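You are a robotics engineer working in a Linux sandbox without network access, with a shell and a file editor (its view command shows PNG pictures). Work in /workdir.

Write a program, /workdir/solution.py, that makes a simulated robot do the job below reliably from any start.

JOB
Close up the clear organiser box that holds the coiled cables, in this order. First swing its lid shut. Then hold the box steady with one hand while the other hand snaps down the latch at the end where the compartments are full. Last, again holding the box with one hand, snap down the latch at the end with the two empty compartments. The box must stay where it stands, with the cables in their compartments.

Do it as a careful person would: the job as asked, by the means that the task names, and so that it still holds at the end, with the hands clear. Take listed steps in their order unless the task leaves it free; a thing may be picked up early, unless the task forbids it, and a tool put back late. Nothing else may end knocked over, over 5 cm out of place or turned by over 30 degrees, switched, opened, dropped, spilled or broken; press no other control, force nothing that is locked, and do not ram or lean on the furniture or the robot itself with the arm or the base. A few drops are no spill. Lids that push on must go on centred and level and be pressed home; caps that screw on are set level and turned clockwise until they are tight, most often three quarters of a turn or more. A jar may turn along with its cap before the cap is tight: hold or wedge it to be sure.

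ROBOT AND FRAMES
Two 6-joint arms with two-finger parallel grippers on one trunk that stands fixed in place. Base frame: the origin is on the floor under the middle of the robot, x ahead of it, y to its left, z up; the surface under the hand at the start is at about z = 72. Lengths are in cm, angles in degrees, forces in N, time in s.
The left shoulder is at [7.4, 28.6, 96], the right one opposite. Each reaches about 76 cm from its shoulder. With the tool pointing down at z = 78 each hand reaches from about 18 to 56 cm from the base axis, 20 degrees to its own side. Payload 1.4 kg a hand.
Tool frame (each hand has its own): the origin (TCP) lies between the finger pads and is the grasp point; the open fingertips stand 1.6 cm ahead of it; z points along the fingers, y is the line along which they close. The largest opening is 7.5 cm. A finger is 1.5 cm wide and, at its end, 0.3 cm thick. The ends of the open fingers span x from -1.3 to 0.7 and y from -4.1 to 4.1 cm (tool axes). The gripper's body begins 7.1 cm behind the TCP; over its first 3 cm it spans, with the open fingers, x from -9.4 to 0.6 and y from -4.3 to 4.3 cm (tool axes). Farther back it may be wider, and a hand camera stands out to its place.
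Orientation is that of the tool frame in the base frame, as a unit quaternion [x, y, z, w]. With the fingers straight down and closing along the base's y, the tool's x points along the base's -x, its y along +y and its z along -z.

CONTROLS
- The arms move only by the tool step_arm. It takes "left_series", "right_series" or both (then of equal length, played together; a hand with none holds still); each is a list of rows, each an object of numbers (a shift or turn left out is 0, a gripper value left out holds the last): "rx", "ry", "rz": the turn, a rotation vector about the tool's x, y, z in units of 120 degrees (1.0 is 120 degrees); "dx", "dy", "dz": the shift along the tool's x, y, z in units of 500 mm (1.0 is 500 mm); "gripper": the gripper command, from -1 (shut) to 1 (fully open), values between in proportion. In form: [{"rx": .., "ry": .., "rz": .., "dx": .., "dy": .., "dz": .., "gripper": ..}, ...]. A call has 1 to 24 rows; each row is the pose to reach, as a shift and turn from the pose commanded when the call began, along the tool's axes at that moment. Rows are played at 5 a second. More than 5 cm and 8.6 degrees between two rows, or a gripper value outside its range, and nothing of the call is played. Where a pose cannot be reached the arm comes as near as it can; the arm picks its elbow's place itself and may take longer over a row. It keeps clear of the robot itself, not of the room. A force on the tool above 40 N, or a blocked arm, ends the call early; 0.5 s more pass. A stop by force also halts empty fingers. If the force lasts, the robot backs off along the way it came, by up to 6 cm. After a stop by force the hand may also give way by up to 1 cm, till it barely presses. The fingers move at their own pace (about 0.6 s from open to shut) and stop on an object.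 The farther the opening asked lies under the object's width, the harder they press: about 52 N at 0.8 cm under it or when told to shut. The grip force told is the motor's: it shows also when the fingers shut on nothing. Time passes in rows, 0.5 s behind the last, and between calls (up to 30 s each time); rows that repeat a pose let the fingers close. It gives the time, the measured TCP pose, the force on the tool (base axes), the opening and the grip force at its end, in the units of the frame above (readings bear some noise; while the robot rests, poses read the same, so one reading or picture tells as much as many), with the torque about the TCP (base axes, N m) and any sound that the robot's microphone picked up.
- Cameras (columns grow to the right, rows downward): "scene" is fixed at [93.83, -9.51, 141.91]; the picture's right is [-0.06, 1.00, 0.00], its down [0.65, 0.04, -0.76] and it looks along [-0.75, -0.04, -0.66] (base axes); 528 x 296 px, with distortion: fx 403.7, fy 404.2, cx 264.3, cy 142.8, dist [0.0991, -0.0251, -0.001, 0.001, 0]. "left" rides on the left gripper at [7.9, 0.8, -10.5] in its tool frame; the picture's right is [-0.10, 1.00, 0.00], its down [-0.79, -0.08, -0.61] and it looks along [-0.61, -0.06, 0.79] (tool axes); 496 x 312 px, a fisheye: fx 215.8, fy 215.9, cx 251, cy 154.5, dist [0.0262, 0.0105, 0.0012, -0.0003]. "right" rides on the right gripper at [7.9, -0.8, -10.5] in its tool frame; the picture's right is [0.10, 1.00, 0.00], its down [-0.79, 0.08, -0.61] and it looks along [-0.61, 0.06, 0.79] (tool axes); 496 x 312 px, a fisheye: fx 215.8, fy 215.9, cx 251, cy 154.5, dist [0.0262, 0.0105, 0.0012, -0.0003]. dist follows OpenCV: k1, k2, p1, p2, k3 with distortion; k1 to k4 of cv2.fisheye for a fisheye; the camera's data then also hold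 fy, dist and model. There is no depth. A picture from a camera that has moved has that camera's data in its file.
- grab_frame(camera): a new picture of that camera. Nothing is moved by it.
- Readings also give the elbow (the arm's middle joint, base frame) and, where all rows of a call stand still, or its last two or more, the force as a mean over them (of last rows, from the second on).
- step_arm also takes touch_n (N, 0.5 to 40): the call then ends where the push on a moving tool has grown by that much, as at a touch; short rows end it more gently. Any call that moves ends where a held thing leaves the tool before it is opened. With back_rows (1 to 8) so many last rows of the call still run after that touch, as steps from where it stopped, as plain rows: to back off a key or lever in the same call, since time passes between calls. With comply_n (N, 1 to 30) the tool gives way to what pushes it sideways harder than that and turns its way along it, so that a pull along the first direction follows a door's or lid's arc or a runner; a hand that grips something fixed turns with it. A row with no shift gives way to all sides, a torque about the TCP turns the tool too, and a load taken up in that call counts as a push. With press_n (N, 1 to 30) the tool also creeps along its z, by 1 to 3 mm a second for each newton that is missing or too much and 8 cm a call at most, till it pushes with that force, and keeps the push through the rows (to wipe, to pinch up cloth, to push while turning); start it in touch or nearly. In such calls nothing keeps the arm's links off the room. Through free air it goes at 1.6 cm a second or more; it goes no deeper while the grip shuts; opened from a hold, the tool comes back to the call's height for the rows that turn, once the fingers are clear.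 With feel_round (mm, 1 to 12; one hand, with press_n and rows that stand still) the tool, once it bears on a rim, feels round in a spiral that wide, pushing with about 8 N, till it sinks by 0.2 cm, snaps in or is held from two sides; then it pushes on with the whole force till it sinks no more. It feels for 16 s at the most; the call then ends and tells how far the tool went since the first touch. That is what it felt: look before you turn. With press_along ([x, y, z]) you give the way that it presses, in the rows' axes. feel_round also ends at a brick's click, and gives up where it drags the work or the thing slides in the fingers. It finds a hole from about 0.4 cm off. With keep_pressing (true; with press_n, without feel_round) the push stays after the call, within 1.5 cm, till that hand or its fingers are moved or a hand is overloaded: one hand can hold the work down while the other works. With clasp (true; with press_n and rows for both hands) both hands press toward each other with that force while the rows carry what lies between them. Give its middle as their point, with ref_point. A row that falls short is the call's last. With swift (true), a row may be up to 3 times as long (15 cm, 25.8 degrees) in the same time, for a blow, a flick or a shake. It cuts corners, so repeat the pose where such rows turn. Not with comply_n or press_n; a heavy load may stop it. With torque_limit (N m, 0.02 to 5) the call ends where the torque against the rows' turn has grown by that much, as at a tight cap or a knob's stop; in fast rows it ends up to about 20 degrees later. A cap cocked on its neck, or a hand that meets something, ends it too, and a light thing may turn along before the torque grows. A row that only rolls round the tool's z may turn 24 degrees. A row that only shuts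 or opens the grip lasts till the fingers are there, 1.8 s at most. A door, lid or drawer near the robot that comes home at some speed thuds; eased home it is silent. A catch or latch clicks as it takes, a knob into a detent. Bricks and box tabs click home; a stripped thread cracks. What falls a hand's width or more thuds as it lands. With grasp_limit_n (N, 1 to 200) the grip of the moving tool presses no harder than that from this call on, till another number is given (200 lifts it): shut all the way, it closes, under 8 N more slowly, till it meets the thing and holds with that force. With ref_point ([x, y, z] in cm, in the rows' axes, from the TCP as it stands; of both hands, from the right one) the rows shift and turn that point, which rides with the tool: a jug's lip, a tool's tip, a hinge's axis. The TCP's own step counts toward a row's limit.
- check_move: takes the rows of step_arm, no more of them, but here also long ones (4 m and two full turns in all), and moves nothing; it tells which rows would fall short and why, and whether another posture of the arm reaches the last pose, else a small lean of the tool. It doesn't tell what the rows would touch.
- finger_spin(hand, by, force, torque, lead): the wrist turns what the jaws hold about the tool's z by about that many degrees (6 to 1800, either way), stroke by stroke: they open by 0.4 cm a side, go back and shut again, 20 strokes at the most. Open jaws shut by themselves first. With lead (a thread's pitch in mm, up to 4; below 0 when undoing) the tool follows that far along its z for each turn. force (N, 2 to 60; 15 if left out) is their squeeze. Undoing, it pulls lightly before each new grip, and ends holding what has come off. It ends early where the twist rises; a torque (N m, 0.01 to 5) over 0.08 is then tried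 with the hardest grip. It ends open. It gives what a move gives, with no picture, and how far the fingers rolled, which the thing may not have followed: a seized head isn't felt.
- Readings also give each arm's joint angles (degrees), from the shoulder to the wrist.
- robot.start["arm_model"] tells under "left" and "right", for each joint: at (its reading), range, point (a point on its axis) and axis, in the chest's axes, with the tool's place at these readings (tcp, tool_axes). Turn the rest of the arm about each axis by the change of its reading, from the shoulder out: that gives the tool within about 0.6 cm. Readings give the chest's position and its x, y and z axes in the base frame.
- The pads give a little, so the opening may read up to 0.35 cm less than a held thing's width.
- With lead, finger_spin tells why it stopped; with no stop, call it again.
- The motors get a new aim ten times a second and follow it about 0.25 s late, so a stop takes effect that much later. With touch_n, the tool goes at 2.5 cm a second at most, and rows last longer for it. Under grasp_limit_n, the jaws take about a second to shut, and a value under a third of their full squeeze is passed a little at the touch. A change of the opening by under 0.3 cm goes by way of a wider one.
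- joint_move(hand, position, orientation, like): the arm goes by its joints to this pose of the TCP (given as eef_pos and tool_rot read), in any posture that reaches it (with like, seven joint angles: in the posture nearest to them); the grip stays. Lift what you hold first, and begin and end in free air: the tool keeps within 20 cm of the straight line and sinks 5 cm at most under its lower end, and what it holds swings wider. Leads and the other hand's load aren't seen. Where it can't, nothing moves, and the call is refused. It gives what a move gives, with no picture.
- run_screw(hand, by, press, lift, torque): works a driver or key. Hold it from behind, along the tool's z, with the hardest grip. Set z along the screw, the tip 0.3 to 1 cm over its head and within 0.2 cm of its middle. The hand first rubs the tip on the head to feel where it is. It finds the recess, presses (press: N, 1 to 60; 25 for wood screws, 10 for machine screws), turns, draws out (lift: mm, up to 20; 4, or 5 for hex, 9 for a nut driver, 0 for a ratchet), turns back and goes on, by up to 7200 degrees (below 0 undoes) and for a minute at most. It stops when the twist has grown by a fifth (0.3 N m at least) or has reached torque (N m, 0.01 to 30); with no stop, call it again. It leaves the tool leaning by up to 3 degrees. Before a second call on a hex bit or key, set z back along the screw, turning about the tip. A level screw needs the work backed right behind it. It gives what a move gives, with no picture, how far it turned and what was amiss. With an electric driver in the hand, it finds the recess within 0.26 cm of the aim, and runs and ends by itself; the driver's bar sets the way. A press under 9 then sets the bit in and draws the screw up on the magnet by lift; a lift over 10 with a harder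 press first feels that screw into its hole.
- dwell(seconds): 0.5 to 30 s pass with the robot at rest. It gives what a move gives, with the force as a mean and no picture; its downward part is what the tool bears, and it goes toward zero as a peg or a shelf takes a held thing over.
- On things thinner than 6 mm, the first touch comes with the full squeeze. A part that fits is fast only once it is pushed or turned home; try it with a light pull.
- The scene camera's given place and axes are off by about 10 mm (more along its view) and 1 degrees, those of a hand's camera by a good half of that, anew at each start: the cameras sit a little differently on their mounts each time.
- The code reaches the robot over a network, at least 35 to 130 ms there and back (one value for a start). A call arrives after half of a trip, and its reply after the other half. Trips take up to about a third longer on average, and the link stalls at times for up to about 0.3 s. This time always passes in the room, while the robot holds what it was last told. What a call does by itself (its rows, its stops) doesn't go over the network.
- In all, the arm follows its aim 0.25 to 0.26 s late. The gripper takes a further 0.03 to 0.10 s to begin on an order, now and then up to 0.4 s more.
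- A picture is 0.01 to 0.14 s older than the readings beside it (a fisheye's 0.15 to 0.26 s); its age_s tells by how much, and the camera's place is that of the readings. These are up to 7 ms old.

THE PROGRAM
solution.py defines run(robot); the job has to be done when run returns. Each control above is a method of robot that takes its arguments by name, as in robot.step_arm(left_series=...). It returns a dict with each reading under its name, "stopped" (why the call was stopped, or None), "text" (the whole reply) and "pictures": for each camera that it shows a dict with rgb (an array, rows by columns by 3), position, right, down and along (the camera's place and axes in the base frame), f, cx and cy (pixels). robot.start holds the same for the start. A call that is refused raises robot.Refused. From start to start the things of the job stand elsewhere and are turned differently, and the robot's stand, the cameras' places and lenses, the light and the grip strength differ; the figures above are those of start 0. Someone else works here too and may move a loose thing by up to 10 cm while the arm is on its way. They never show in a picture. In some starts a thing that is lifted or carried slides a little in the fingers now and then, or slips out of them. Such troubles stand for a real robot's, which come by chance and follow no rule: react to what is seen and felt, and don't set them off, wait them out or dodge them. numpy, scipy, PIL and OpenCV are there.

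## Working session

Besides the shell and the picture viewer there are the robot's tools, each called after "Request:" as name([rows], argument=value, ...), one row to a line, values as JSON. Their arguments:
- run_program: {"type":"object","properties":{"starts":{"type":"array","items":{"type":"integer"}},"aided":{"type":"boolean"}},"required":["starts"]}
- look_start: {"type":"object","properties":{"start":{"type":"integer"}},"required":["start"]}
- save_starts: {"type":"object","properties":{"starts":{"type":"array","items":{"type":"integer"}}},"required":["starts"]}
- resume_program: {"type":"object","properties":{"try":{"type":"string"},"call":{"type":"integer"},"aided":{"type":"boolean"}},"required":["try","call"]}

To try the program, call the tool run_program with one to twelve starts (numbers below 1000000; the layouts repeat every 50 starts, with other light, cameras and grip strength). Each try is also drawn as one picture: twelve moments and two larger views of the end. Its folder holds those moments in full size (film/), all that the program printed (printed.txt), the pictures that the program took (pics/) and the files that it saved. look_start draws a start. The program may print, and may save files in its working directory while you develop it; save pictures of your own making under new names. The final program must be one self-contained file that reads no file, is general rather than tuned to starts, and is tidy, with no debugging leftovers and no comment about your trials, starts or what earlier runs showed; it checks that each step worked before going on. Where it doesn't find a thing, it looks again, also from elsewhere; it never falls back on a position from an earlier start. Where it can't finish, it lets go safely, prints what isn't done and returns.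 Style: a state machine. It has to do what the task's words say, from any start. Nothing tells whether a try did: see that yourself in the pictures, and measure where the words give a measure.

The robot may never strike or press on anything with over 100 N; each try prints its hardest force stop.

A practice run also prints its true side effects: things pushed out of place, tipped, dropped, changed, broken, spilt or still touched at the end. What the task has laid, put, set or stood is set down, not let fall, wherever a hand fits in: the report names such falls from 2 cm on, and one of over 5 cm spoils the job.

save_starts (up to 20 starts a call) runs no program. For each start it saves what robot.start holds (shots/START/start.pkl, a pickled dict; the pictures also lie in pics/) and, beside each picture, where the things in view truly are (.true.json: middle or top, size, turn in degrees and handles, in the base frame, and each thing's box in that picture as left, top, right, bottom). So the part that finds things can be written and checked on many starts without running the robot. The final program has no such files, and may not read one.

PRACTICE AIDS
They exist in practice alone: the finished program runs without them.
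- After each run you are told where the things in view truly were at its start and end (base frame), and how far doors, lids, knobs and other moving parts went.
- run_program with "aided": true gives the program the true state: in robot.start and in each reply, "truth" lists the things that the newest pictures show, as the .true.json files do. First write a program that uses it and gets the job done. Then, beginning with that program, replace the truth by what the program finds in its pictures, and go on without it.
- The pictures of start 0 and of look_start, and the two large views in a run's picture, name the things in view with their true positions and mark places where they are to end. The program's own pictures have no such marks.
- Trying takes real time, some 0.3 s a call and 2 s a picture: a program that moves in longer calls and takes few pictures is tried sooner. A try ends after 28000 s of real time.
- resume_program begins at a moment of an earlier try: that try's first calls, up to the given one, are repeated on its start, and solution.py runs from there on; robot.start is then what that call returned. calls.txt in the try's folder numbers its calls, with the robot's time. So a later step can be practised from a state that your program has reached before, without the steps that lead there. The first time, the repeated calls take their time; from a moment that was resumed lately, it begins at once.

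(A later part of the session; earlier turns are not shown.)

Request:
run_program(starts=[0,7,19,15,52,32], aided=true)

```text
start 0: the program crashed; ended at 88 s after 83 calls; force stops 0; side effects: none; picture: runs/012_start0/film.png
truly, at the start (base frame, cm): organiser box lid middle [53.7, -16.9, 81.3], turned to 86.3 degrees (shut 0.0, open 200.0); clear organiser box middle [46.9, -15.1, 73.3], turned -105.0 degrees; coiled ivory cable small plug middle [41.5, -14.5, 73.6], turned 160.0 degrees; coiled ivory cable wide plug middle [45.6, -15.2, 73.5], turned -172.0 degrees; coiled ivory cable middle [44.0, -14.1, 72.7]; back middle coiled white cable wide plug middle [48.7, -16.1, 73.4], turned 26.0 degrees; back middle coiled white cable middle [50.3, -16.2, 72.7]; front left coiled white cable wide plug middle [44.4, -7.4, 73.4], turned 17.0 degrees; back middle coiled white cable small plug middle [51.7, -14.3, 73.5], turned 29.0 degrees; front left coiled white cable middle [45.9, -8.1, 72.7]; back left coiled white cable wide plug middle [51.6, -11.0, 73.4], turned 113.0 degrees; front left coiled white cable small plug middle [47.8, -6.5, 73.4], turned 17.0 degrees; back left coiled white cable small plug middle [50.7, -7.5, 73.5], turned 111.0 degrees; back left coiled white cable middle [52.1, -9.2, 72.7]; right bench drawer middle [24.5, -31.3, 59.3], slid to 0.0 (shut 0.0, open 36.0)
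truly, at the end (base frame, cm): organiser box lid middle [48.6, -15.7, 75.3], turned to -0.0 degrees (shut 0.0, open 200.0); clear organiser box middle [48.4, -15.7, 73.3], turned -105.0 degrees; right organiser box latch middle [40.6, -19.4, 74.4], turned to 16.0 degrees (shut 0.0, open 110.0); back middle coiled white cable wide plug middle [50.3, -16.7, 73.4], turned 30.0 degrees; back middle coiled white cable middle [51.8, -16.7, 72.7]; back middle coiled white cable small plug middle [53.7, -15.1, 73.4], turned 13.0 degrees; coiled ivory cable wide plug middle [47.0, -15.7, 73.3], turned -167.0 degrees; coiled ivory cable small plug middle [43.0, -15.1, 73.5], turned 161.0 degrees; back left coiled white cable wide plug middle [53.3, -11.5, 73.3], turned 121.0 degrees; coiled ivory cable middle [45.5, -14.7, 72.7]; back left coiled white cable middle [53.5, -9.8, 72.7]; back left coiled white cable small plug middle [52.2, -7.9, 73.5], turned 107.0 degrees; front left coiled white cable middle [47.3, -8.6, 72.7]; front left coiled white cable small plug middle [49.9, -7.3, 73.3], turned -3.0 degrees; front left coiled white cable wide plug middle [45.9, -8.1, 73.4], turned 21.0 degrees; red cable middle [62.0, -51.6, 72.2]
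truly, parts that move: organiser box lid turns from 0 (shut) to 200 (open) degrees: 86.3 at the start, -0 to 86.3 on the way, -0 at the end; right bench drawer slides from 0 (shut) to 360 (open) mm: 0 at the start, 0 to 0 on the way, 0 at the end; right organiser box latch turns from 0 (shut) to 110 (open) degrees: 88 at the start, 15.6 to 88 on the way, 16 at the end; left bench drawer slides from 0 (shut) to 360 (open) mm: 0 at the start, 0 to 0 on the way, 0 at the end; left organiser box latch turns from 0 (shut) to 110 (open) degrees: 88 at the start, -0 to 88 on the way, 0 at the end
.66] [-10.38   0.9  -12.32] [-0.29  0.94 -0.23]
back [-0.0, 0.0, 87.9] [ 47.2 -14.4] -15.0 [-9.09  5.01  5.16] F [ 0.65 -1.27 -2.  ]
free [-0.0, 0.0, 87.9] [ 47.2 -14.4] -15.0 [ 3.05  1.01 10.05] F [ 2.4   1.47 -3.4 ]
camera [-11.25  16.13  14.95]
[-0.01 -0.04 -0.  ]
over [-0.0, 0.0, 87.9] [ 47.2 -14.4] -15.0 [ 3.2  -1.46  4.95] F [-0.9  -0.14  1.2 ]
on [-0.0, 0.0, 87.9] [ 47.3 -14.5] -15.0 [ 3.4  -1.67  4.2 ] F [-0.84  0.81  2.9 ]
6 [-0.0, 0.0, 87.9] [ 47.5 -14.7] -15.0 [ 3.28 -1.58  4.01] F [-7.04  3.08  7.6 ]
held [-0.0, 0.0, 87.9] [ 48.  -15.2] -15.0 [ 3.18 -1.6   3.76] F [-6.92  4.57 16.1 ]
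[ 0.02 -0.02  0.01]
hover [-0.0, 0.0, 87.9] [ 48.  -15.3] -15.0 [-7.5  -5.44  4.79] F [-0.42 -0.73  3.  ]
stroke [-0.0, 0.0, 63.3] [ 48.  -15.3] -15.0 [-7.72 -5.55  3.1 ] F [0.16 0.56 2.5 ]
    step_arm right 82.7 None ['heard: click']
stroke [-0.0, 0.0, 16.0] [ 48.  -15.3] -15.0 [-7.66 -5.59  2.08] F [-1.85 -1.22  2.1 ]
stroke [-0.0, 0.0, 16.0] [ 48.1 -15.3] -15.0 [-7.72 -5.54  1.06] F [-0.67 -1.73  2.3 ]
push1.5 [-0.0, 0.0, 15.6] [ 48.1 -15.3] -15.0 [-7.48 -5.54  1.17] F [-2.04  0.28 -0.5 ]
      ex [ 5.35  2.2  -5.19] [ -7.7    5.77 -10.04] [ 0.5  -0.59 -0.26]
push3.0 [-0.0, 0.0, 15.6] [ 48.1 -15.4] -15.0 [-7.38 -5.46  1.2 ] F [-2.75  0.61 -1.5 ]
      ex [ 4.61  1.88 -2.  ] [-8.11  6.06 -9.77] [ 0.53 -0.62 -0.27]
    step_arm right 87.6 stopped in row 2 (left hand): the arm was blocked (hand on something outside); the commanded pose is now the measured one ['stops so far: 1', 'stopped in row 2 (left hand): the arm was blocked (hand on something outside); the commanded pose is now the measured one']
Traceback (most recent call last):
  File "solution.py", line 430, in run
    sn.command('step_arm',**sn.rows([g1,g1]),**ho.rows([g2,g2]));st(f'push{f}',sn);print('      ex',sn.exerted()@box[:3,:3],ho.exerted()@box[:3,:3],ho.tip-rest)
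    ~~~~~~~~~~^^^^^^^^^^^^^^^^^^^^^^^^^^^^^^^^^^^^^^^^^^^^^^^^^^
  File "solution.py", line 381, in command
    return oc(self,control,**kw)
  File "solution.py", line 204, in command
    raise Setback(f"the {self.side} arm was stopped: {reply['stopped']}")
<run_path>.Setback: the right arm was stopped: stopped in row 2 (left hand): the arm was blocked (hand on something outside); the commanded pose is now the measured one

start 7: the program ran to its end; ended at 98 s after 102 calls; force stops 0; side effects: none; picture: runs/012_start7/film.png
truly, at the start (base frame, cm): organiser box lid middle [47.4, 6.8, 81.3], turned to 86.1 degrees (shut 0.0, open 200.0); clear organiser box middle [40.7, 8.6, 73.3], turned -105.0 degrees; coiled ivory cable small plug middle [35.3, 9.2, 73.5], turned 160.0 degrees; front left coiled white cable wide plug middle [38.1, 16.4, 73.4], turned 16.0 degrees; coiled ivory cable middle [37.7, 9.6, 72.7]; front left coiled white cable middle [39.7, 15.6, 72.7]; coiled ivory cable wide plug middle [39.3, 8.8, 73.3], turned -166.0 degrees; front left coiled white cable small plug middle [41.6, 17.2, 73.3], turned 16.0 degrees; back left coiled white cable small plug middle [44.4, 16.3, 73.5], turned 111.0 degrees; back middle coiled white cable wide plug middle [42.5, 7.7, 73.3], turned 25.0 degrees; back left coiled white cable wide plug middle [45.3, 12.7, 73.4], turned 114.0 degrees; back middle coiled white cable small plug middle [45.3, 9.5, 73.5], turned 31.0 degrees; back left coiled white cable middle [45.9, 14.5, 72.7]; back middle coiled white cable middle [44.1, 7.5, 72.7]
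truly, at the end (base frame, cm): organiser box lid middle [40.5, 9.2, 75.3], turned to -0.0 degrees (shut 0.0, open 200.0); clear organiser box middle [40.3, 9.2, 73.3], turned -100.0 degrees; left organiser box latch middle [34.2, 16.0, 75.0], turned to 87.1 degrees (shut 0.0, open 110.0); front left coiled white cable wide plug middle [37.1, 16.3, 73.4], turned 28.0 degrees; front left coiled white cable small plug middle [41.2, 17.5, 73.4], turned -4.0 degrees; front left coiled white cable middle [38.7, 16.2, 72.7]; back left coiled white cable small plug middle [43.5, 17.6, 73.5], turned 104.0 degrees; coiled ivory cable small plug middle [34.9, 9.3, 73.5], turned 165.0 degrees; coiled ivory cable wide plug middle [38.9, 9.4, 73.3], turned -159.0 degrees; coiled ivory cable middle [37.3, 9.9, 72.7]; back left coiled white cable wide plug middle [44.9, 13.8, 73.3], turned 128.0 degrees; back left coiled white cable middle [44.9, 15.4, 72.7]; back middle coiled white cable wide plug middle [42.3, 8.4, 73.4], turned 33.0 degrees; back middle coiled white cable small plug middle [46.0, 10.1, 73.4], turned 8.0 degrees; back middle coiled white cable middle [43.7, 8.5, 72.7]; right bench drawer middle [20.9, -27.8, 59.3], slid to 0.0 (shut 0.0, open 36.0)
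truly, parts that move: organiser box lid turns from 0 (shut) to 200 (open) degrees: 86.1 at the start, -0 to 86.1 on the way, -0 at the end; right bench drawer slides from 0 (shut) to 360 (open) mm: 0 at the start, 0 to 0 on the way, 0 at the end; left bench drawer slides from 0 (shut) to 360 (open) mm: 0 at the start, 0 to 0 on the way, 0 at the end; right organiser box latch turns from 0 (shut) to 110 (open) degrees: 88 at the start, -0 to 88 on the way, 0 at the end; left organiser box latch turns from 0 (shut) to 110 (open) degrees: 88 at the start, 87.1 to 88 on the way, 87.1 at the end
 88.0] [40.1 10. ] -13.0 [3.23 1.23 9.6 ] F [-0.58 -0.13 -2.1 ]
camera [-8.89 16.95 14.46]
[ 0.03 -0.02  0.07]
over [-0.0, 87.2, 87.9] [40.1 10. ] -13.0 [ 3.16 -1.49  4.88] F [-1.33  1.33 -2.  ]
on [-0.0, 87.2, 87.9] [40.1 10. ] -13.0 [ 3.02 -1.45  3.02] F [ 0.72 -0.45  1.1 ]
6 [-0.0, 87.2, 87.9] [40.1 10. ] -13.0 [ 2.26 -0.97  2.33] F [-1.75  0.01  1.3 ]
held [-0.0, 87.1, 87.9] [40.2  9.9] -13.0 [ 2.21 -0.67  2.2 ] F [-2.3   0.19 16.6 ]
[0.02 0.12 0.01]
hover [-0.0, 87.1, 87.9] [40.2  9.9] -13.0 [-7.44 -5.67  4.79] F [-0.18 -0.55  2.6 ]
stroke [-0.0, 87.1, 80.3] [40.3  9.9] -13.0 [-7.65 -5.47  3.22] F [-0.07 -4.12  1.7 ]
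stroke [-0.0, 87.1, 37.6] [40.3  9.9] -13.0 [-7.55 -5.56  2.26] F [ 0.13 -1.    1.  ]
    step_arm right 78.0 None ['heard: click']
stroke [-0.0, 87.1, 16.0] [40.3  9.9] -13.0 [-7.53 -5.47  1.27] F [ 0.  -4.   1.9]
push1.5 [-0.0, 87.1, 16.0] [40.3  9.9] -13.0 [-7.03 -5.61  1.34] F [-0.48 -1.03 -0.5 ]
      ex [ 1.2   0.67 -0.24] [ -0.58   0.01 -13.45] [ 0.19  0.13 -0.17]
push3.0 [-0.0, 87.1, 15.9] [40.4  9.8] -13.0 [-7.03 -5.62  1.38] F [-1.09 -1.48 -1.6 ]
      ex [2.16 1.1  0.18] [ -0.99   0.2  -12.91] [ 0.27  0.1  -0.19]
push4.5 [-0.0, 87.1, 15.6] [40.5  9.8] -13.0 [-6.97 -5.68  1.4 ] F [-2.41 -2.92 -0.9 ]
      ex [2.98 1.41 0.61] [ -3.21   0.35 -11.82] [ 0.28 -0.07 -0.19]
push6.0 [-0.0, 87.1, 15.7] [40.7  9.6] -12.0 [-7.01 -5.58  1.43] F [-2.75 -0.99 -1.8 ]
      ex [3.07 1.41 1.84] [ -6.34   1.04 -10.34] [ 0.43 -0.29 -0.25]
push7.5 [-0.0, 87.1, 15.6] [40.7  9.5] -12.0 [-6.92 -5.58  1.44] F [-2.64 -2.5  -1.9 ]
      ex [4.35 2.28 2.02] [ -8.18   0.91 -10.19] [ 0.43 -0.34 -0.28]
push9.0 [-0.0, 87.1, 15.7] [40.9  9.3] -11.0 [-7.   -5.51  1.49] F [-4.2  -4.59 -2.7 ]
      ex [5.31 3.3  2.37] [-10.46   1.17  -9.32] [ 0.49 -0.5  -0.37]
push10.5 [-0.0, 87.1, 15.2] [41.   9.2] -11.0 [-6.94 -5.59  1.49] F [-3.49 -4.04 -2.2 ]
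      ex [5.88 3.37 2.88] [-12.28   1.04  -9.24] [ 0.52 -0.56 -0.4 ]
push12.0 [-0.0, 87.1, 14.4] [41.1  9. ] -10.0 [-6.9  -5.58  1.52] F [-4.15 -4.69 -3.6 ]
      ex [6.69 4.41 3.55] [-15.14   1.66  -7.78] [ 0.64 -0.8  -0.43]
    step_arm right 86.7 None ['heard: click']
push13.5 [-0.0, 87.1, -0.0] [41.1  8.7] -10.0 [-6.52 -5.57  1.59] F [-4.8  -3.89 -2.7 ]
      ex [6.77 4.8  4.24] [-17.2    2.03  -7.54] [ 0.59 -0.98 -0.51]
back [-0.0, 87.1, 0.0] [41.1  8.7] -10.0 [-10.13  -4.04   5.45] F [ 0.56  0.3  -1.5 ]
free [-0.0, 87.1, 0.0] [40.3  9.2] -10.0 [ 2.24 -0.97  8.27] F [ 1.53 -0.03 -1.1 ]
camera [-10.41 -15.37  15.82]

start 19: the program crashed; ended at 36 s after 33 calls; force stops 0; side effects: none; picture: runs/012_start19/film.png
truly, at the start (base frame, cm): organiser box lid middle [74.0, -5.6, 81.3], turned to 86.2 degrees (shut 0.0, open 200.0); clear organiser box middle [67.3, -3.8, 73.3], turned -105.0 degrees; right bench drawer middle [31.5, -24.2, 59.3], slid to 0.0 (shut 0.0, open 36.0)
truly, at the end (base frame, cm): organiser box lid middle [80.1, -7.0, 73.1], turned to 188.4 degrees (shut 0.0, open 200.0); clear organiser box middle [67.3, -3.6, 73.3], turned -105.0 degrees; left organiser box latch middle [88.6, -3.4, 72.3], turned to 88.0 degrees (shut 0.0, open 110.0); back middle coiled white cable wide plug middle [69.6, -4.3, 73.2], turned 18.0 degrees; back middle coiled white cable middle [70.6, -4.7, 72.7]; back middle coiled white cable small plug middle [73.2, -3.3, 73.4], turned -2.0 degrees; coiled ivory cable wide plug middle [65.9, -3.5, 73.4], turned -168.0 degrees; back left coiled white cable wide plug middle [71.9, 0.5, 73.5], turned 112.0 degrees; coiled ivory cable middle [64.4, -2.7, 72.7]; front left coiled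 white cable wide plug middle [64.7, 4.2, 73.4], turned 15.0 degrees; back left coiled white cable middle [72.4, 2.2, 72.7]; coiled ivory cable small plug middle [61.8, -3.1, 73.5], turned 162.0 degrees; front left coiled white cable middle [66.3, 3.4, 72.7]; back left coiled white cable small plug middle [71.1, 4.2, 73.4], turned 107.0 degrees; front left coiled white cable small plug middle [68.1, 5.0, 73.3], turned 19.0 degrees; red cable wide plug middle [82.2, -39.8, 72.4], turned -170.0 degrees
truly, parts that move: organiser box lid turns from 0 (shut) to 200 (open) degrees: 86.2 at the start, 86.2 to 188.4 on the way, 188.4 at the end; right bench drawer slides from 0 (shut) to 360 (open) mm: 0 at the start, 0 to 0 on the way, 0 at the end; fan speed dial turns from 0 (shut) to 240 (open) degrees: 0 at the start, 0 to 0 on the way, 0 at the end; socket switch turns from -7 (shut) to 7 (open) degrees: -7 at the start, -7 to -7 on the way, -7 at the end; left bench drawer slides from 0 (shut) to 360 (open) mm: 0 at the start, 0 to 0 on the way, 0 at the end; left organiser box latch turns from 0 (shut) to 110 (open) degrees: 88 at the start, 88 to 88 on the way, 88 at the end
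park [ 33.1   24.02 100.  ] [ 0.13  0.59 -0.58  0.37  0.34  0.09]
park [ 33.08 -24.    99.97] [ 0.27  0.64 -0.57  0.41  0.49  0.09]
survey [86.2, None, None] [67.3 -3.8] -15.0
hook [89.1, None, None] [67.3 -3.8] -15.0 [ 8.51 -8.3  19.26] F [ 6.59  4.77 -0.3 ]
[-1.65  0.32 -2.21]
down [99.7, None, None] [67.3 -3.7] -15.0 [10.7  -8.18 16.51] F [8.03 4.43 2.2 ]
pulled [188.4, None, None] [67.3 -3.7] -15.0 [ 3.81 -8.29 13.64] F [6.51 5.06 0.3 ]
[ 0.    0.11 -0.02]
over [188.4, 88.0, None] [67.3 -3.6] -15.0 [3.25 1.3  4.97] F [-10.33  -5.87   2.3 ]
on [188.4, 88.0, None] [67.3 -3.6] -15.0 [3.45 1.54 3.51] F [-9.8  -5.94  2.  ]
Traceback (most recent call last):
  File "solution.py", line 416, in run
    ho.press(apply(box,hold),-6*UP);st('6',ho)
    ~~~~~~~~^^^^^^^^^^^^^^^^^^^^^^^
  File "solution.py", line 266, in press
    self.play([step, step])
    ~~~~~~~~~^^^^^^^^^^^^^^
  File "solution.py", line 220, in play
    self.command("step_arm", **self.rows(path[first:first + 24], **grip))
    ~~~~~~~~~~~~^^^^^^^^^^^^^^^^^^^^^^^^^^^^^^^^^^^^^^^^^^^^^^^^^^^^^^^^^
  File "solution.py", line 381, in command
    return oc(self,control,**kw)
  File "solution.py", line 198, in command
    reply = getattr(self.robot, control)(**arguments)
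  File "solution.py", line 376, in f
    rep=real(**k);upd(rep)
Refused: row 1 steps farther than a row can; nothing moved

start 15: the program crashed; ended at 56 s after 53 calls; force stops 0; side effects: none; picture: runs/012_start15/film.png
truly, at the start (base frame, cm): organiser box lid middle [60.8, 3.4, 81.3], turned to 86.4 degrees (shut 0.0, open 200.0); clear organiser box middle [54.8, -0.1, 73.3], turned -60.0 degrees; front left coiled white cable wide plug middle [47.4, 3.5, 73.4], turned 59.0 degrees; front left coiled white cable small plug middle [49.2, 6.5, 73.3], turned 64.0 degrees; front left coiled white cable middle [49.1, 4.1, 72.7]; coiled ivory cable small plug middle [50.5, -3.6, 73.5], turned -154.0 degrees; back left coiled white cable small plug middle [52.0, 8.0, 73.4], turned 153.0 degrees; coiled ivory cable middle [52.0, -1.5, 72.7]; coiled ivory cable wide plug middle [53.7, -1.0, 73.3], turned -123.0 degrees; back left coiled white cable middle [54.3, 7.7, 72.7]; back left coiled white cable wide plug middle [55.2, 6.0, 73.7], turned 156.0 degrees; back middle coiled white cable wide plug middle [56.8, 0.5, 73.4], turned 73.0 degrees; back middle coiled white cable small plug middle [57.8, 3.9, 73.5], turned 69.0 degrees; back middle coiled white cable middle [58.0, 1.5, 72.8]
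truly, at the end (base frame, cm): organiser box lid middle [56.2, 1.6, 75.3], turned to -0.0 degrees (shut 0.0, open 200.0); clear organiser box middle [56.0, 1.5, 73.3], turned -64.0 degrees; left organiser box latch middle [47.7, 3.7, 74.4], turned to 16.0 degrees (shut 0.0, open 110.0); right organiser box latch middle [52.0, -6.6, 75.0], turned to 87.9 degrees (shut 0.0, open 110.0); front left coiled white cable wide plug middle [49.1, 5.7, 73.4], turned 57.0 degrees; back middle coiled white cable wide plug middle [58.1, 2.0, 73.4], turned 70.0 degrees; back middle coiled white cable middle [59.3, 2.9, 72.7]; back middle coiled white cable small plug middle [59.7, 5.4, 73.3], turned 56.0 degrees; coiled ivory cable wide plug middle [54.9, 0.7, 73.3], turned -125.0 degrees; front left coiled white cable middle [50.7, 6.1, 72.7]; back left coiled white cable wide plug middle [56.9, 7.8, 73.4], turned 157.0 degrees; coiled ivory cable middle [53.2, 0.3, 72.7]; front left coiled white cable small plug middle [51.3, 8.7, 73.3], turned 52.0 degrees; coiled ivory cable small plug middle [51.6, -1.6, 73.5], turned -158.0 degrees; back left coiled white cable middle [56.1, 9.3, 72.7]; back left coiled white cable small plug middle [53.8, 10.0, 73.5], turned 145.0 degrees
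truly, parts that move: organiser box lid turns from 0 (shut) to 200 (open) degrees: 86.4 at the start, -0 to 86.4 on the way, -0 at the end; left bench drawer slides from 0 (shut) to 360 (open) mm: 0 at the start, 0 to 0 on the way, 0 at the end; socket switch turns from -7 (shut) to 7 (open) degrees: -7 at the start, -7 to -7 on the way, -7 at the end; fan switch turns from -7 (shut) to 7 (open) degrees: 7 at the start, 7 to 7 on the way, 7 at the end; fan speed dial turns from 0 (shut) to 240 (open) degrees: 0 at the start, 0 to 0 on the way, 0 at the end; left lamp switch turns from -7 (shut) to 7 (open) degrees: -7 at the start, -7 to -7 on the way, -7 at the end; left organiser box latch turns from 0 (shut) to 110 (open) degrees: 88 at the start, 15.3 to 88 on the way, 16 at the end; right organiser box latch turns from 0 (shut) to 110 (open) degrees: 87.9 at the start, 87.9 to 87.9 on the way, 87.9 at the end
 2.4 ]
    step_arm left 46.5 None ['heard: click']
stroke [-0.0, 15.8, None] [55.3  0.5] 31.0 [-7.54  5.55  2.32] F [-1.16  3.5   2.4 ]
stroke [-0.0, 16.0, None] [55.3  0.5] 31.0 [-7.53  5.56  1.18] F [-0.7  -0.98  1.9 ]
push1.5 [-0.0, 15.5, None] [55.3  0.5] 31.0 [-7.11  5.7   1.27] F [-1.49  1.6   0.3 ]
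      ex [ 2.46 -2.11 -1.26] [ -0.26  -0.27 -15.12] [ 0.07  0.13 -0.33]
push3.0 [-0.0, 15.5, None] [55.3  0.5] 31.0 [-7.04  5.72  1.28] F [-3.12  2.57  0.6 ]
      ex [ 3.44 -2.2  -0.88] [ -0.17  -0.24 -15.18] [ 0.08  0.13 -0.32]
push4.5 [-0.0, 15.6, None] [55.4  0.6] 30.0 [-7.1   5.63  1.3 ] F [-3.42  1.28  1.  ]
      ex [ 4.58 -2.89 -0.34] [ -2.47  -0.06 -14.66] [ 0.09  0.25 -0.33]
push6.0 [-0.0, 15.5, None] [55.6  0.8] 29.0 [-6.98  5.71  1.34] F [-3.44  1.22 -0.5 ]
      ex [ 3.69 -1.54  2.2 ] [ -4.23   0.17 -14.49] [ 0.21  0.47 -0.37]
push7.5 [-0.0, 15.8, None] [55.7  1. ] 28.0 [-6.99  5.67  1.33] F [-4.83  5.4  -0.2 ]
      ex [ 4.76 -2.49  2.49] [ -6.38   0.33 -14.52] [ 0.3   0.67 -0.35]
push9.0 [-0.0, 15.6, None] [55.9  1.2] 27.0 [-7.01  5.75  1.35] F [-3.83  2.62 -1.6 ]
      ex [ 5.67 -3.44  2.92] [ -8.67   0.44 -14.39] [ 0.34  0.84 -0.39]
push10.5 [-0.0, 15.3, None] [56.   1.4] 26.0 [-6.98  5.76  1.41] F [-4.92  0.18 -2.1 ]
      ex [ 6.17 -3.59  3.32] [-10.78   0.57 -14.31] [ 0.44  1.05 -0.35]
    step_arm left 56.4 stopped in row 2 (right hand): the arm was blocked (hand on something outside); the commanded pose is now the measured one ['stops so far: 1', 'stopped in row 2 (right hand): the arm was blocked (hand on something outside); the commanded pose is now the measured one']
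Traceback (most recent call last):
  File "solution.py", line 430, in run
    sn.command('step_arm',**sn.rows([g1,g1]),**ho.rows([g2,g2]));st(f'push{f}',sn);print('      ex',sn.exerted()@box[:3,:3],ho.exerted()@box[:3,:3],ho.tip-rest)
    ~~~~~~~~~~^^^^^^^^^^^^^^^^^^^^^^^^^^^^^^^^^^^^^^^^^^^^^^^^^^
  File "solution.py", line 381, in command
    return oc(self,control,**kw)
  File "solution.py", line 204, in command
    raise Setback(f"the {self.side} arm was stopped: {reply['stopped']}")
<run_path>.Setback: the left arm was stopped: stopped in row 2 (right hand): the arm was blocked (hand on something outside); the commanded pose is now the measured one

start 52: the program crashed; ended at 43 s after 39 calls; force stops 0; side effects: cable box lid is still touched; picture: runs/012_start52/film.png
truly, at the start (base frame, cm): organiser box lid middle [65.1, 1.6, 81.3], turned to 86.3 degrees (shut 0.0, open 200.0); clear organiser box middle [58.4, 3.4, 73.3], turned -105.0 degrees; coiled ivory cable small plug middle [52.9, 3.9, 73.6], turned 161.0 degrees; front left coiled white cable wide plug middle [55.8, 11.3, 73.4], turned 14.0 degrees; coiled ivory cable middle [55.5, 4.5, 72.7]; coiled ivory cable wide plug middle [57.0, 3.5, 73.3], turned -168.0 degrees; front left coiled white cable middle [57.4, 10.4, 72.7]; front left coiled white cable small plug middle [59.1, 12.1, 73.4], turned 20.0 degrees
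truly, at the end (base frame, cm): organiser box lid middle [58.7, 3.6, 75.3], turned to -0.0 degrees (shut 0.0, open 200.0); clear organiser box middle [58.5, 3.6, 73.3], turned -104.0 degrees; left organiser box latch middle [52.9, 10.8, 75.0], turned to 88.0 degrees (shut 0.0, open 110.0); right organiser box latch middle [50.1, 0.0, 75.0], turned to 86.9 degrees (shut 0.0, open 110.0); back middle coiled white cable small plug middle [63.2, 4.5, 73.4], turned 29.0 degrees; back middle coiled white cable middle [61.9, 2.5, 72.7]; back middle coiled white cable wide plug middle [60.3, 2.7, 73.3], turned 27.0 degrees; back left coiled white cable wide plug middle [63.0, 7.7, 73.5], turned 111.0 degrees; coiled ivory cable wide plug middle [57.1, 3.7, 73.3], turned -166.0 degrees; back left coiled white cable middle [63.6, 9.4, 72.7]; back left coiled white cable small plug middle [62.1, 11.2, 73.4], turned 112.0 degrees; coiled ivory cable middle [55.5, 4.6, 72.7]; front left coiled white cable wide plug middle [55.8, 11.4, 73.4], turned 15.0 degrees; front left coiled white cable middle [57.4, 10.6, 72.7]; front left coiled white cable small plug middle [59.2, 12.3, 73.3], turned 19.0 degrees; coiled ivory cable small plug middle [53.0, 4.1, 73.5], turned 161.0 degrees
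truly, parts that move: organiser box lid turns from 0 (shut) to 200 (open) degrees: 86.3 at the start, -0 to 89.2 on the way, -0 at the end; right bench drawer slides from 0 (shut) to 360 (open) mm: 0 at the start, 0 to 0 on the way, 0 at the end; socket switch turns from -7 (shut) to 7 (open) degrees: -7 at the start, -7 to -7 on the way, -7 at the end; right organiser box latch turns from 0 (shut) to 110 (open) degrees: 88 at the start, 82.9 to 88 on the way, 86.9 at the end; left bench drawer slides from 0 (shut) to 360 (open) mm: 0 at the start, 0 to 0 on the way, 0 at the end; left organiser box latch turns from 0 (shut) to 110 (open) degrees: 88 at the start, 88 to 88 on the way, 88 at the end
park [33.09 24.01 99.98] [ 0.41  0.51 -0.46  0.27  0.76  0.3 ]
park [ 33.18 -24.01  99.98] [ 0.28  0.6  -0.53  0.14  0.62  0.32]
survey [86.3, None, None] [58.4  3.4] -15.0
hook [86.3, None, 88.0] [58.4  3.4] -15.0 [11.05 -8.16 19.4 ] F [-1.31 -1.28 -1.2 ]
[-0.74 -0.11 -0.9 ]
down [89.2, None, 82.9] [58.4  3.5] -15.0 [11.71 -8.   14.3 ] F [5.   2.99 3.1 ]
    step_arm right 24.5 None ['heard: thud']
pulled [-0.0, None, 86.9] [58.5  3.6] -14.0 [ 3.68 -8.54 13.04] F [4.63 3.73 0.1 ]
[0.01 0.07 0.02]
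over [-0.0, 88.0, 86.9] [58.5  3.6] -14.0 [3.21 1.43 4.93] F [-3.79 -3.01 -0.4 ]
on [-0.0, 88.0, 86.9] [58.5  3.6] -14.0 [3.36 1.62 3.55] F [-2.01 -1.43  2.  ]
6 [-0.0, 88.0, 86.9] [58.5  3.6] -14.0 [3.65 1.65 3.37] F [-3.52 -2.42  4.8 ]
    step_arm right 43.0 stopped in row 2 (right hand): the arm was blocked; the commanded pose is now the measured one ['stops so far: 1', 'stopped in row 2 (right hand): the arm was blocked; the commanded pose is now the measured one']
Traceback (most recent call last):
  File "solution.py", line 418, in run
    ho.press(rest,-HOLD_FORCE*UP);st('held',ho)
    ~~~~~~~~^^^^^^^^^^^^^^^^^^^^^
  File "solution.py", line 266, in press
    self.play([step, step])
    ~~~~~~~~~^^^^^^^^^^^^^^
  File "solution.py", line 220, in play
    self.command("step_arm", **self.rows(path[first:first + 24], **grip))
    ~~~~~~~~~~~~^^^^^^^^^^^^^^^^^^^^^^^^^^^^^^^^^^^^^^^^^^^^^^^^^^^^^^^^^
  File "solution.py", line 381, in command
    return oc(self,control,**kw)
  File "solution.py", line 204, in command
    raise Setback(f"the {self.side} arm was stopped: {reply['stopped']}")
<run_path>.Setback: the right arm was stopped: stopped in row 2 (right hand): the arm was blocked; the commanded pose is now the measured one

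start 32: the program crashed; ended at 38 s after 34 calls; force stops 0; side effects: none; picture: runs/012_start32/film.png
truly, at the start (base frame, cm): organiser box lid middle [55.2, 13.3, 81.3], turned to 86.3 degrees (shut 0.0, open 200.0); clear organiser box middle [48.4, 15.1, 73.3], turned -105.0 degrees; coiled ivory cable small plug middle [43.0, 15.7, 73.6], turned 160.0 degrees; red cable middle [65.5, -41.0, 72.2]; right bench drawer middle [28.0, -20.7, 59.3], slid to 0.0 (shut 0.0, open 36.0); front left coiled white cable wide plug middle [45.9, 22.8, 73.4], turned 18.0 degrees; coiled ivory cable middle [45.4, 16.1, 72.7]; coiled ivory cable wide plug middle [47.0, 15.3, 73.3], turned -166.0 degrees; front left coiled white cable middle [47.4, 22.0, 72.7]; front left coiled white cable small plug middle [49.2, 23.7, 73.4], turned 19.0 degrees; back middle coiled white cable wide plug middle [50.2, 14.3, 73.3], turned 23.0 degrees; back left coiled white cable small plug middle [52.2, 22.7, 73.5], turned 109.0 degrees; back left coiled white cable wide plug middle [53.0, 19.1, 73.6], turned 113.0 degrees; back middle coiled white cable middle [51.8, 13.9, 72.7]; back middle coiled white cable small plug middle [53.2, 15.8, 73.4], turned 27.0 degrees; back left coiled white cable middle [53.6, 21.0, 72.7]
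truly, at the end (base frame, cm): organiser box lid middle [49.6, 15.9, 75.3], turned to -0.0 degrees (shut 0.0, open 200.0); clear organiser box middle [49.4, 16.0, 73.3], turned -104.0 degrees; left organiser box latch middle [43.9, 23.2, 75.0], turned to 87.7 degrees (shut 0.0, open 110.0); back middle coiled white cable wide plug middle [51.2, 15.1, 73.3], turned 24.0 degrees; back middle coiled white cable small plug middle [54.3, 16.7, 73.3], turned 26.0 degrees; back middle coiled white cable middle [52.8, 14.8, 72.7]; back left coiled white cable wide plug middle [54.0, 20.1, 73.4], turned 115.0 degrees; coiled ivory cable wide plug middle [48.0, 16.2, 73.3], turned -165.0 degrees; coiled ivory cable middle [46.5, 16.9, 72.7]; back left coiled white cable middle [54.5, 21.9, 72.7]; back left coiled white cable small plug middle [53.2, 23.7, 73.5], turned 108.0 degrees; front left coiled white cable middle [48.3, 22.8, 72.7]; coiled ivory cable small plug middle [44.0, 16.5, 73.5], turned 161.0 degrees; front left coiled white cable wide plug middle [46.8, 23.6, 73.4], turned 19.0 degrees; front left coiled white cable small plug middle [50.2, 24.6, 73.3], turned 18.0 degrees; left bench drawer middle [70.2, 21.5, 59.3], slid to 0.0 (shut 0.0, open 36.0)
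truly, parts that move: organiser box lid turns from 0 (shut) to 200 (open) degrees: 86.3 at the start, -0 to 86.3 on the way, -0 at the end; right bench drawer slides from 0 (shut) to 360 (open) mm: 0 at the start, 0 to 0 on the way, 0 at the end; left bench drawer slides from 0 (shut) to 360 (open) mm: 0 at the start, 0 to 0 on the way, 0 at the end; left organiser box latch turns from 0 (shut) to 110 (open) degrees: 88 at the start, 87.7 to 88 on the way, 87.7 at the end
park [ 33.05  24.   100.02] [ 0.26  0.36 -0.41  0.29  0.48  0.21]
park [ 33.17 -24.06  99.98] [-0.03  0.49 -0.41  0.05  0.36  0.53]
survey [86.3, None, None] [48.4 15.1] -15.0
hook [86.3, 88.0, None] [48.4 15.1] -15.0 [11.    8.24 19.39] F [-2.48  0.37  0.9 ]
[ 0.02 -0.04 -0.06]
down [86.3, 88.0, None] [48.4 15.1] -15.0 [10.97  8.24 13.46] F [-5.66  0.24 -0.8 ]
    step_arm left 22.9 None ['heard: thud']
pulled [-0.0, 87.7, None] [48.4 15.1] -15.0 [ 3.85  8.15 13.08] F [ 4.76  1.17 -0.1 ]
[ 0.04 -0.04  0.08]
over [-0.0, 87.7, None] [48.4 15.1] -15.0 [3.15 1.53 4.87] F [-1.96 -0.01  1.  ]
on [-0.0, 87.7, None] [48.4 15.1] -15.0 [3.2  1.52 3.29] F [-0.74  0.84  1.4 ]
6 [-0.0, 87.7, None] [48.6 15.2] -15.0 [3.07 1.36 2.82] F [-5.88 -6.65  5.5 ]
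    step_arm right 38.4 stopped in row 2 (right hand): the arm was blocked; the commanded pose is now the measured one ['stops so far: 1', 'stopped in row 2 (right hand): the arm was blocked; the commanded pose is now the measured one']
Traceback (most recent call last):
  File "solution.py", line 418, in run
    ho.press(rest,-HOLD_FORCE*UP);st('held',ho)
    ~~~~~~~~^^^^^^^^^^^^^^^^^^^^^
  File "solution.py", line 266, in press
    self.play([step, step])
    ~~~~~~~~~^^^^^^^^^^^^^^
  File "solution.py", line 220, in play
    self.command("step_arm", **self.rows(path[first:first + 24], **grip))
    ~~~~~~~~~~~~^^^^^^^^^^^^^^^^^^^^^^^^^^^^^^^^^^^^^^^^^^^^^^^^^^^^^^^^^
  File "solution.py", line 381, in command
    return oc(self,control,**kw)
  File "solution.py", line 204, in command
    raise Setback(f"the {self.side} arm was stopped: {reply['stopped']}")
<run_path>.Setback: the right arm was stopped: stopped in row 2 (right hand): the arm was blocked; the commanded pose is now the measured one
```

```bash
cd /workdir; cat runs/012_start19/calls.txt | head -24; cat runs/012_start0/printed.txt | head -42; cat runs/012_start7/printed.txt | head -24
```

```text
1 1.3 s joint_move
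2 2.4 s joint_move
3 4.4 s step_arm
4 4.5 s grab_frame
5 7.0 s step_arm
6 7.1 s grab_frame
7 9.1 s step_arm
8 9.2 s grab_frame
9 11.7 s step_arm
10 11.8 s grab_frame
11 11.9 s grab_frame
12 14.2 s joint_move
13 15.4 s step_arm
14 16.4 s step_arm
15 16.6 s grab_frame
16 18.2 s step_arm
17 21.4 s step_arm
18 22.6 s step_arm
19 22.7 s grab_frame
20 24.2 s joint_move
21 24.3 s grab_frame
22 24.5 s grab_frame
23 24.6 s grab_frame
24 26.8 s joint_move
park [ 33.14  23.97 100.01] [ 0.35  0.34 -0.33 -0.01  0.6   0.3 ]
park [ 33.16 -24.14 100.1 ] [-0.19  0.48 -0.69  0.37  0.28  0.17]
survey [86.3, None, None] [ 46.9 -15.1] -15.0
hook [86.3, None, 88.0] [ 46.9 -15.1] -15.0 [11.05 -0.07 19.43] F [ 0.51 -1.52  2.8 ]
[0.12 0.03 0.04]
down [86.3, None, 88.0] [ 46.9 -15.1] -15.0 [10.89 -0.06 13.36] F [ 0.03 -0.51  1.6 ]
    step_arm right 19.7 None ['heard: thud']
pulled [-0.0, None, 88.0] [ 46.9 -15.1] -15.0 [ 3.93 -0.02 13.23] F [ 3.75  3.39 -3.3 ]
[ 0.03  0.1  -0.04]
over [-0.0, 88.0, 88.0] [ 46.9 -15.1] -15.0 [3.2  1.39 4.99] F [-3.71 -1.61  2.4 ]
on [-0.0, 88.0, 88.0] [ 47.  -15.1] -15.0 [2.99 1.4  3.95] F [-0.46 -1.37  6.6 ]
6 [-0.0, 88.0, 88.0] [ 47.  -15.1] -15.0 [3.02 1.32 3.85] F [-0.35 -0.61  8.6 ]
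held [-0.0, 88.0, 88.0] [ 47.  -15.1] -15.0 [3.02 1.18 3.64] F [ 0.86 -0.49 16.5 ]
[ 0.03 -0.03  0.01]
hover [-0.0, 88.0, 88.0] [ 47.  -15.1] -15.0 [-7.49  5.57  4.79] F [ 1.28 -1.31 -0.5 ]
stroke [-0.0, 72.3, 88.0] [ 47.  -15.1] -15.0 [-7.61  5.57  3.28] F [-2.83  2.45  2.1 ]
stroke [-0.0, 31.1, 88.0] [ 47.1 -15.1] -15.0 [-7.51  5.57  2.33] F [-2.53  1.7   3.3 ]
    step_arm left 42.7 None ['heard: click']
stroke [-0.0, 16.0, 88.0] [ 47.1 -15.1] -15.0 [-7.48  5.46  1.24] F [-1.97  1.96  2.7 ]
push1.5 [-0.0, 16.0, 88.0] [ 47.1 -15.1] -15.0 [-7.13  5.44  1.44] F [-2.25 -0.09  0.9 ]
      ex [ 2.65 -0.98 -1.37] [ -0.72  -0.49 -13.52] [ 0.01 -0.11 -0.21]
push3.0 [-0.0, 15.9, 88.0] [ 47.1 -15.1] -15.0 [-7.09  5.45  1.48] F [-2.74 -0.22 -0.6 ]
      ex [ 3.81 -1.42 -1.13] [ -0.69  -0.48 -13.54] [ 0.01 -0.1  -0.2 ]
push4.5 [-0.0, 15.6, 88.0] [ 47.1 -15. ] -15.0 [-7.05  5.35  1.51] F [-2.91  1.19 -0.9 ]
      ex [ 5.09 -1.88 -0.8 ] [ -2.25  -0.39 -13.17] [-0.04  0.04 -0.2 ]
push6.0 [-0.0, 14.9, 88.0] [ 47.1 -15. ] -15.0 [-7.    5.37  1.51] F [-5.1   1.64 -0.8 ]
      ex [ 5.71 -2.11  0.06] [ -3.43   0.2  -13.2 ] [-0.09  0.11 -0.2 ]
push7.5 [-0.0, 14.7, 88.0] [ 47.1 -15. ] -15.0 [-6.95  5.38  1.53] F [-4.47  2.01 -0.6 ]
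      ex [ 6.08 -2.19  0.68] [ -5.22   0.16 -12.81] [-0.08  0.2  -0.19]
push9.0 [-0.0, 14.5, 88.0] [ 47.1 -15. ] -15.0 [-6.93  5.39  1.55] F [-4.77  1.21 -1.7 ]
      ex [ 8.21 -3.08  0.16] [ -6.32   0.87 -12.82] [-0.12  0.24 -0.21]
push10.5 [-0.0, 14.1, 88.0] [ 47.1 -15. ] -15.0 [-6.89  5.41  1.57] F [-5.56  1.82 -2.3 ]
      ex [ 9.88 -3.8   0.21] [ -7.43   1.46 -13.07] [-0.23  0.28 -0.24]
push12.0 [-0.0, 13.2, 88.0] [ 47.2 -15. ] -15.0 [-6.92  5.45  1.6 ] F [-7.31  3.32 -3.1 ]
      ex [11.51 -4.58  0.43] [ -8.45   2.05 -13.4 ] [-0.28  0.39 -0.26]
    step_arm left 52.0 None ['heard: click']
push13.5 [-0.0, -0.0, 88.0] [ 47.2 -14.4] -15.0 [-6.48  5.26  1.67] F [-5.29  3.14 -3.7 ]
      ex [11.69 -5.2   1.66] [-10.38   0.9  -12.32] [-0.29  0.94 -0.23]
back [-0.0, 0.0, 87.9] [ 47.2 -14.4] -15.0 [-9.09  5.01  5.16] F [ 0.65 -1.27 -2.  ]
free [-0.0, 0.0, 87.9] [ 47.2 -14.4] -15.0 [ 3.05  1.01 10.05] F [ 2.4   1.47 -3.4 ]
camera [-11.25  16.13  14.95]
[-0.01 -0.04 -0.  ]
park [ 33.23  23.96 100.05] [ 0.06  0.46 -0.51 -0.04  0.21  0.41]
park [ 33.16 -23.94 100.01] [ 0.18  0.53 -0.51  0.13  0.24  0.29]
survey [86.1, None, None] [40.7  8.6] -15.0
hook [86.1, None, 88.0] [40.7  8.6] -15.0 [10.93  0.   19.46] F [-1.93 -2.07 -0.9 ]
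[0.12 0.01 0.  ]
down [86.1, None, 88.0] [40.7  8.6] -15.0 [10.89 -0.04 13.4 ] F [-0.6  -0.47  1.3 ]
    step_arm right 19.9 None ['heard: thud']
pulled [-0.0, None, 88.0] [40.7  8.6] -15.0 [ 3.92 -0.06 13.02] F [ 2.58  5.04 -1.1 ]
[0.11 0.03 0.08]
over [-0.0, 88.0, 88.0] [40.7  8.6] -15.0 [3.11 1.44 4.87] F [-3.33 -2.65  3.  ]
on [-0.0, 88.0, 88.0] [40.8  8.7] -15.0 [3.07 1.44 3.84] F [-1.17 -1.04  2.6 ]
6 [-0.0, 88.0, 88.0] [40.8  8.7] -15.0 [3.08 1.38 3.7 ] F [-3.16 -3.64  9.2 ]
held [-0.0, 88.0, 88.0] [40.8  8.7] -15.0 [3.07 1.33 3.52] F [-0.23 -0.68 17.4 ]
[ 0.01 -0.04 -0.07]
hover [-0.0, 88.0, 88.0] [40.8  8.7] -15.0 [-7.47  5.59  4.87] F [ 2.62 -0.13 -2.2 ]
stroke [-0.0, 88.0, 88.0] [40.8  8.7] -15.0 [-7.91  5.57  2.86] F [-0.46  0.19  2.8 ]
stroke [-0.0, 88.0, 88.0] [40.8  8.8] -15.0 [-7.58  5.45  2.06] F [-1.94 -0.11  1.6 ]
stroke [-0.0, 87.2, 88.0] [40.8  8.8] -15.0 [-7.47  5.48  1.12] F [1.21 0.12 3.3 ]
push1.5 [-0.0, 87.2, 88.0] [40.8  8.8] -15.0 [-6.65  5.3   1.45] F [-0.38 -0.52 -1.7 ]
      ex [-0.13 -0.09  1.19] [ -0.06  -0.27 -14.42] [-0.01 -0.01 -0.18]
push3.0 [-0.0, 87.2, 88.0] [40.9  8.8] -15.0 [-6.34  5.09  1.63] F [-0.79 -0.52 -2.5 ]
      ex [-0.58  0.17  2.58] [ -0.16  -0.52 -14.12] [-0.   -0.01 -0.18]
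push4.5 [-0.0, 87.2, 88.0] [40.9  8.8] -15.0 [-5.57  4.84  2.02] F [-0.86 -0.65 -1.4 ]
      ex [-1.55  0.43  5.04] [ -1.46  -0.52 -13.82] [-0.17  0.13 -0.19]
```

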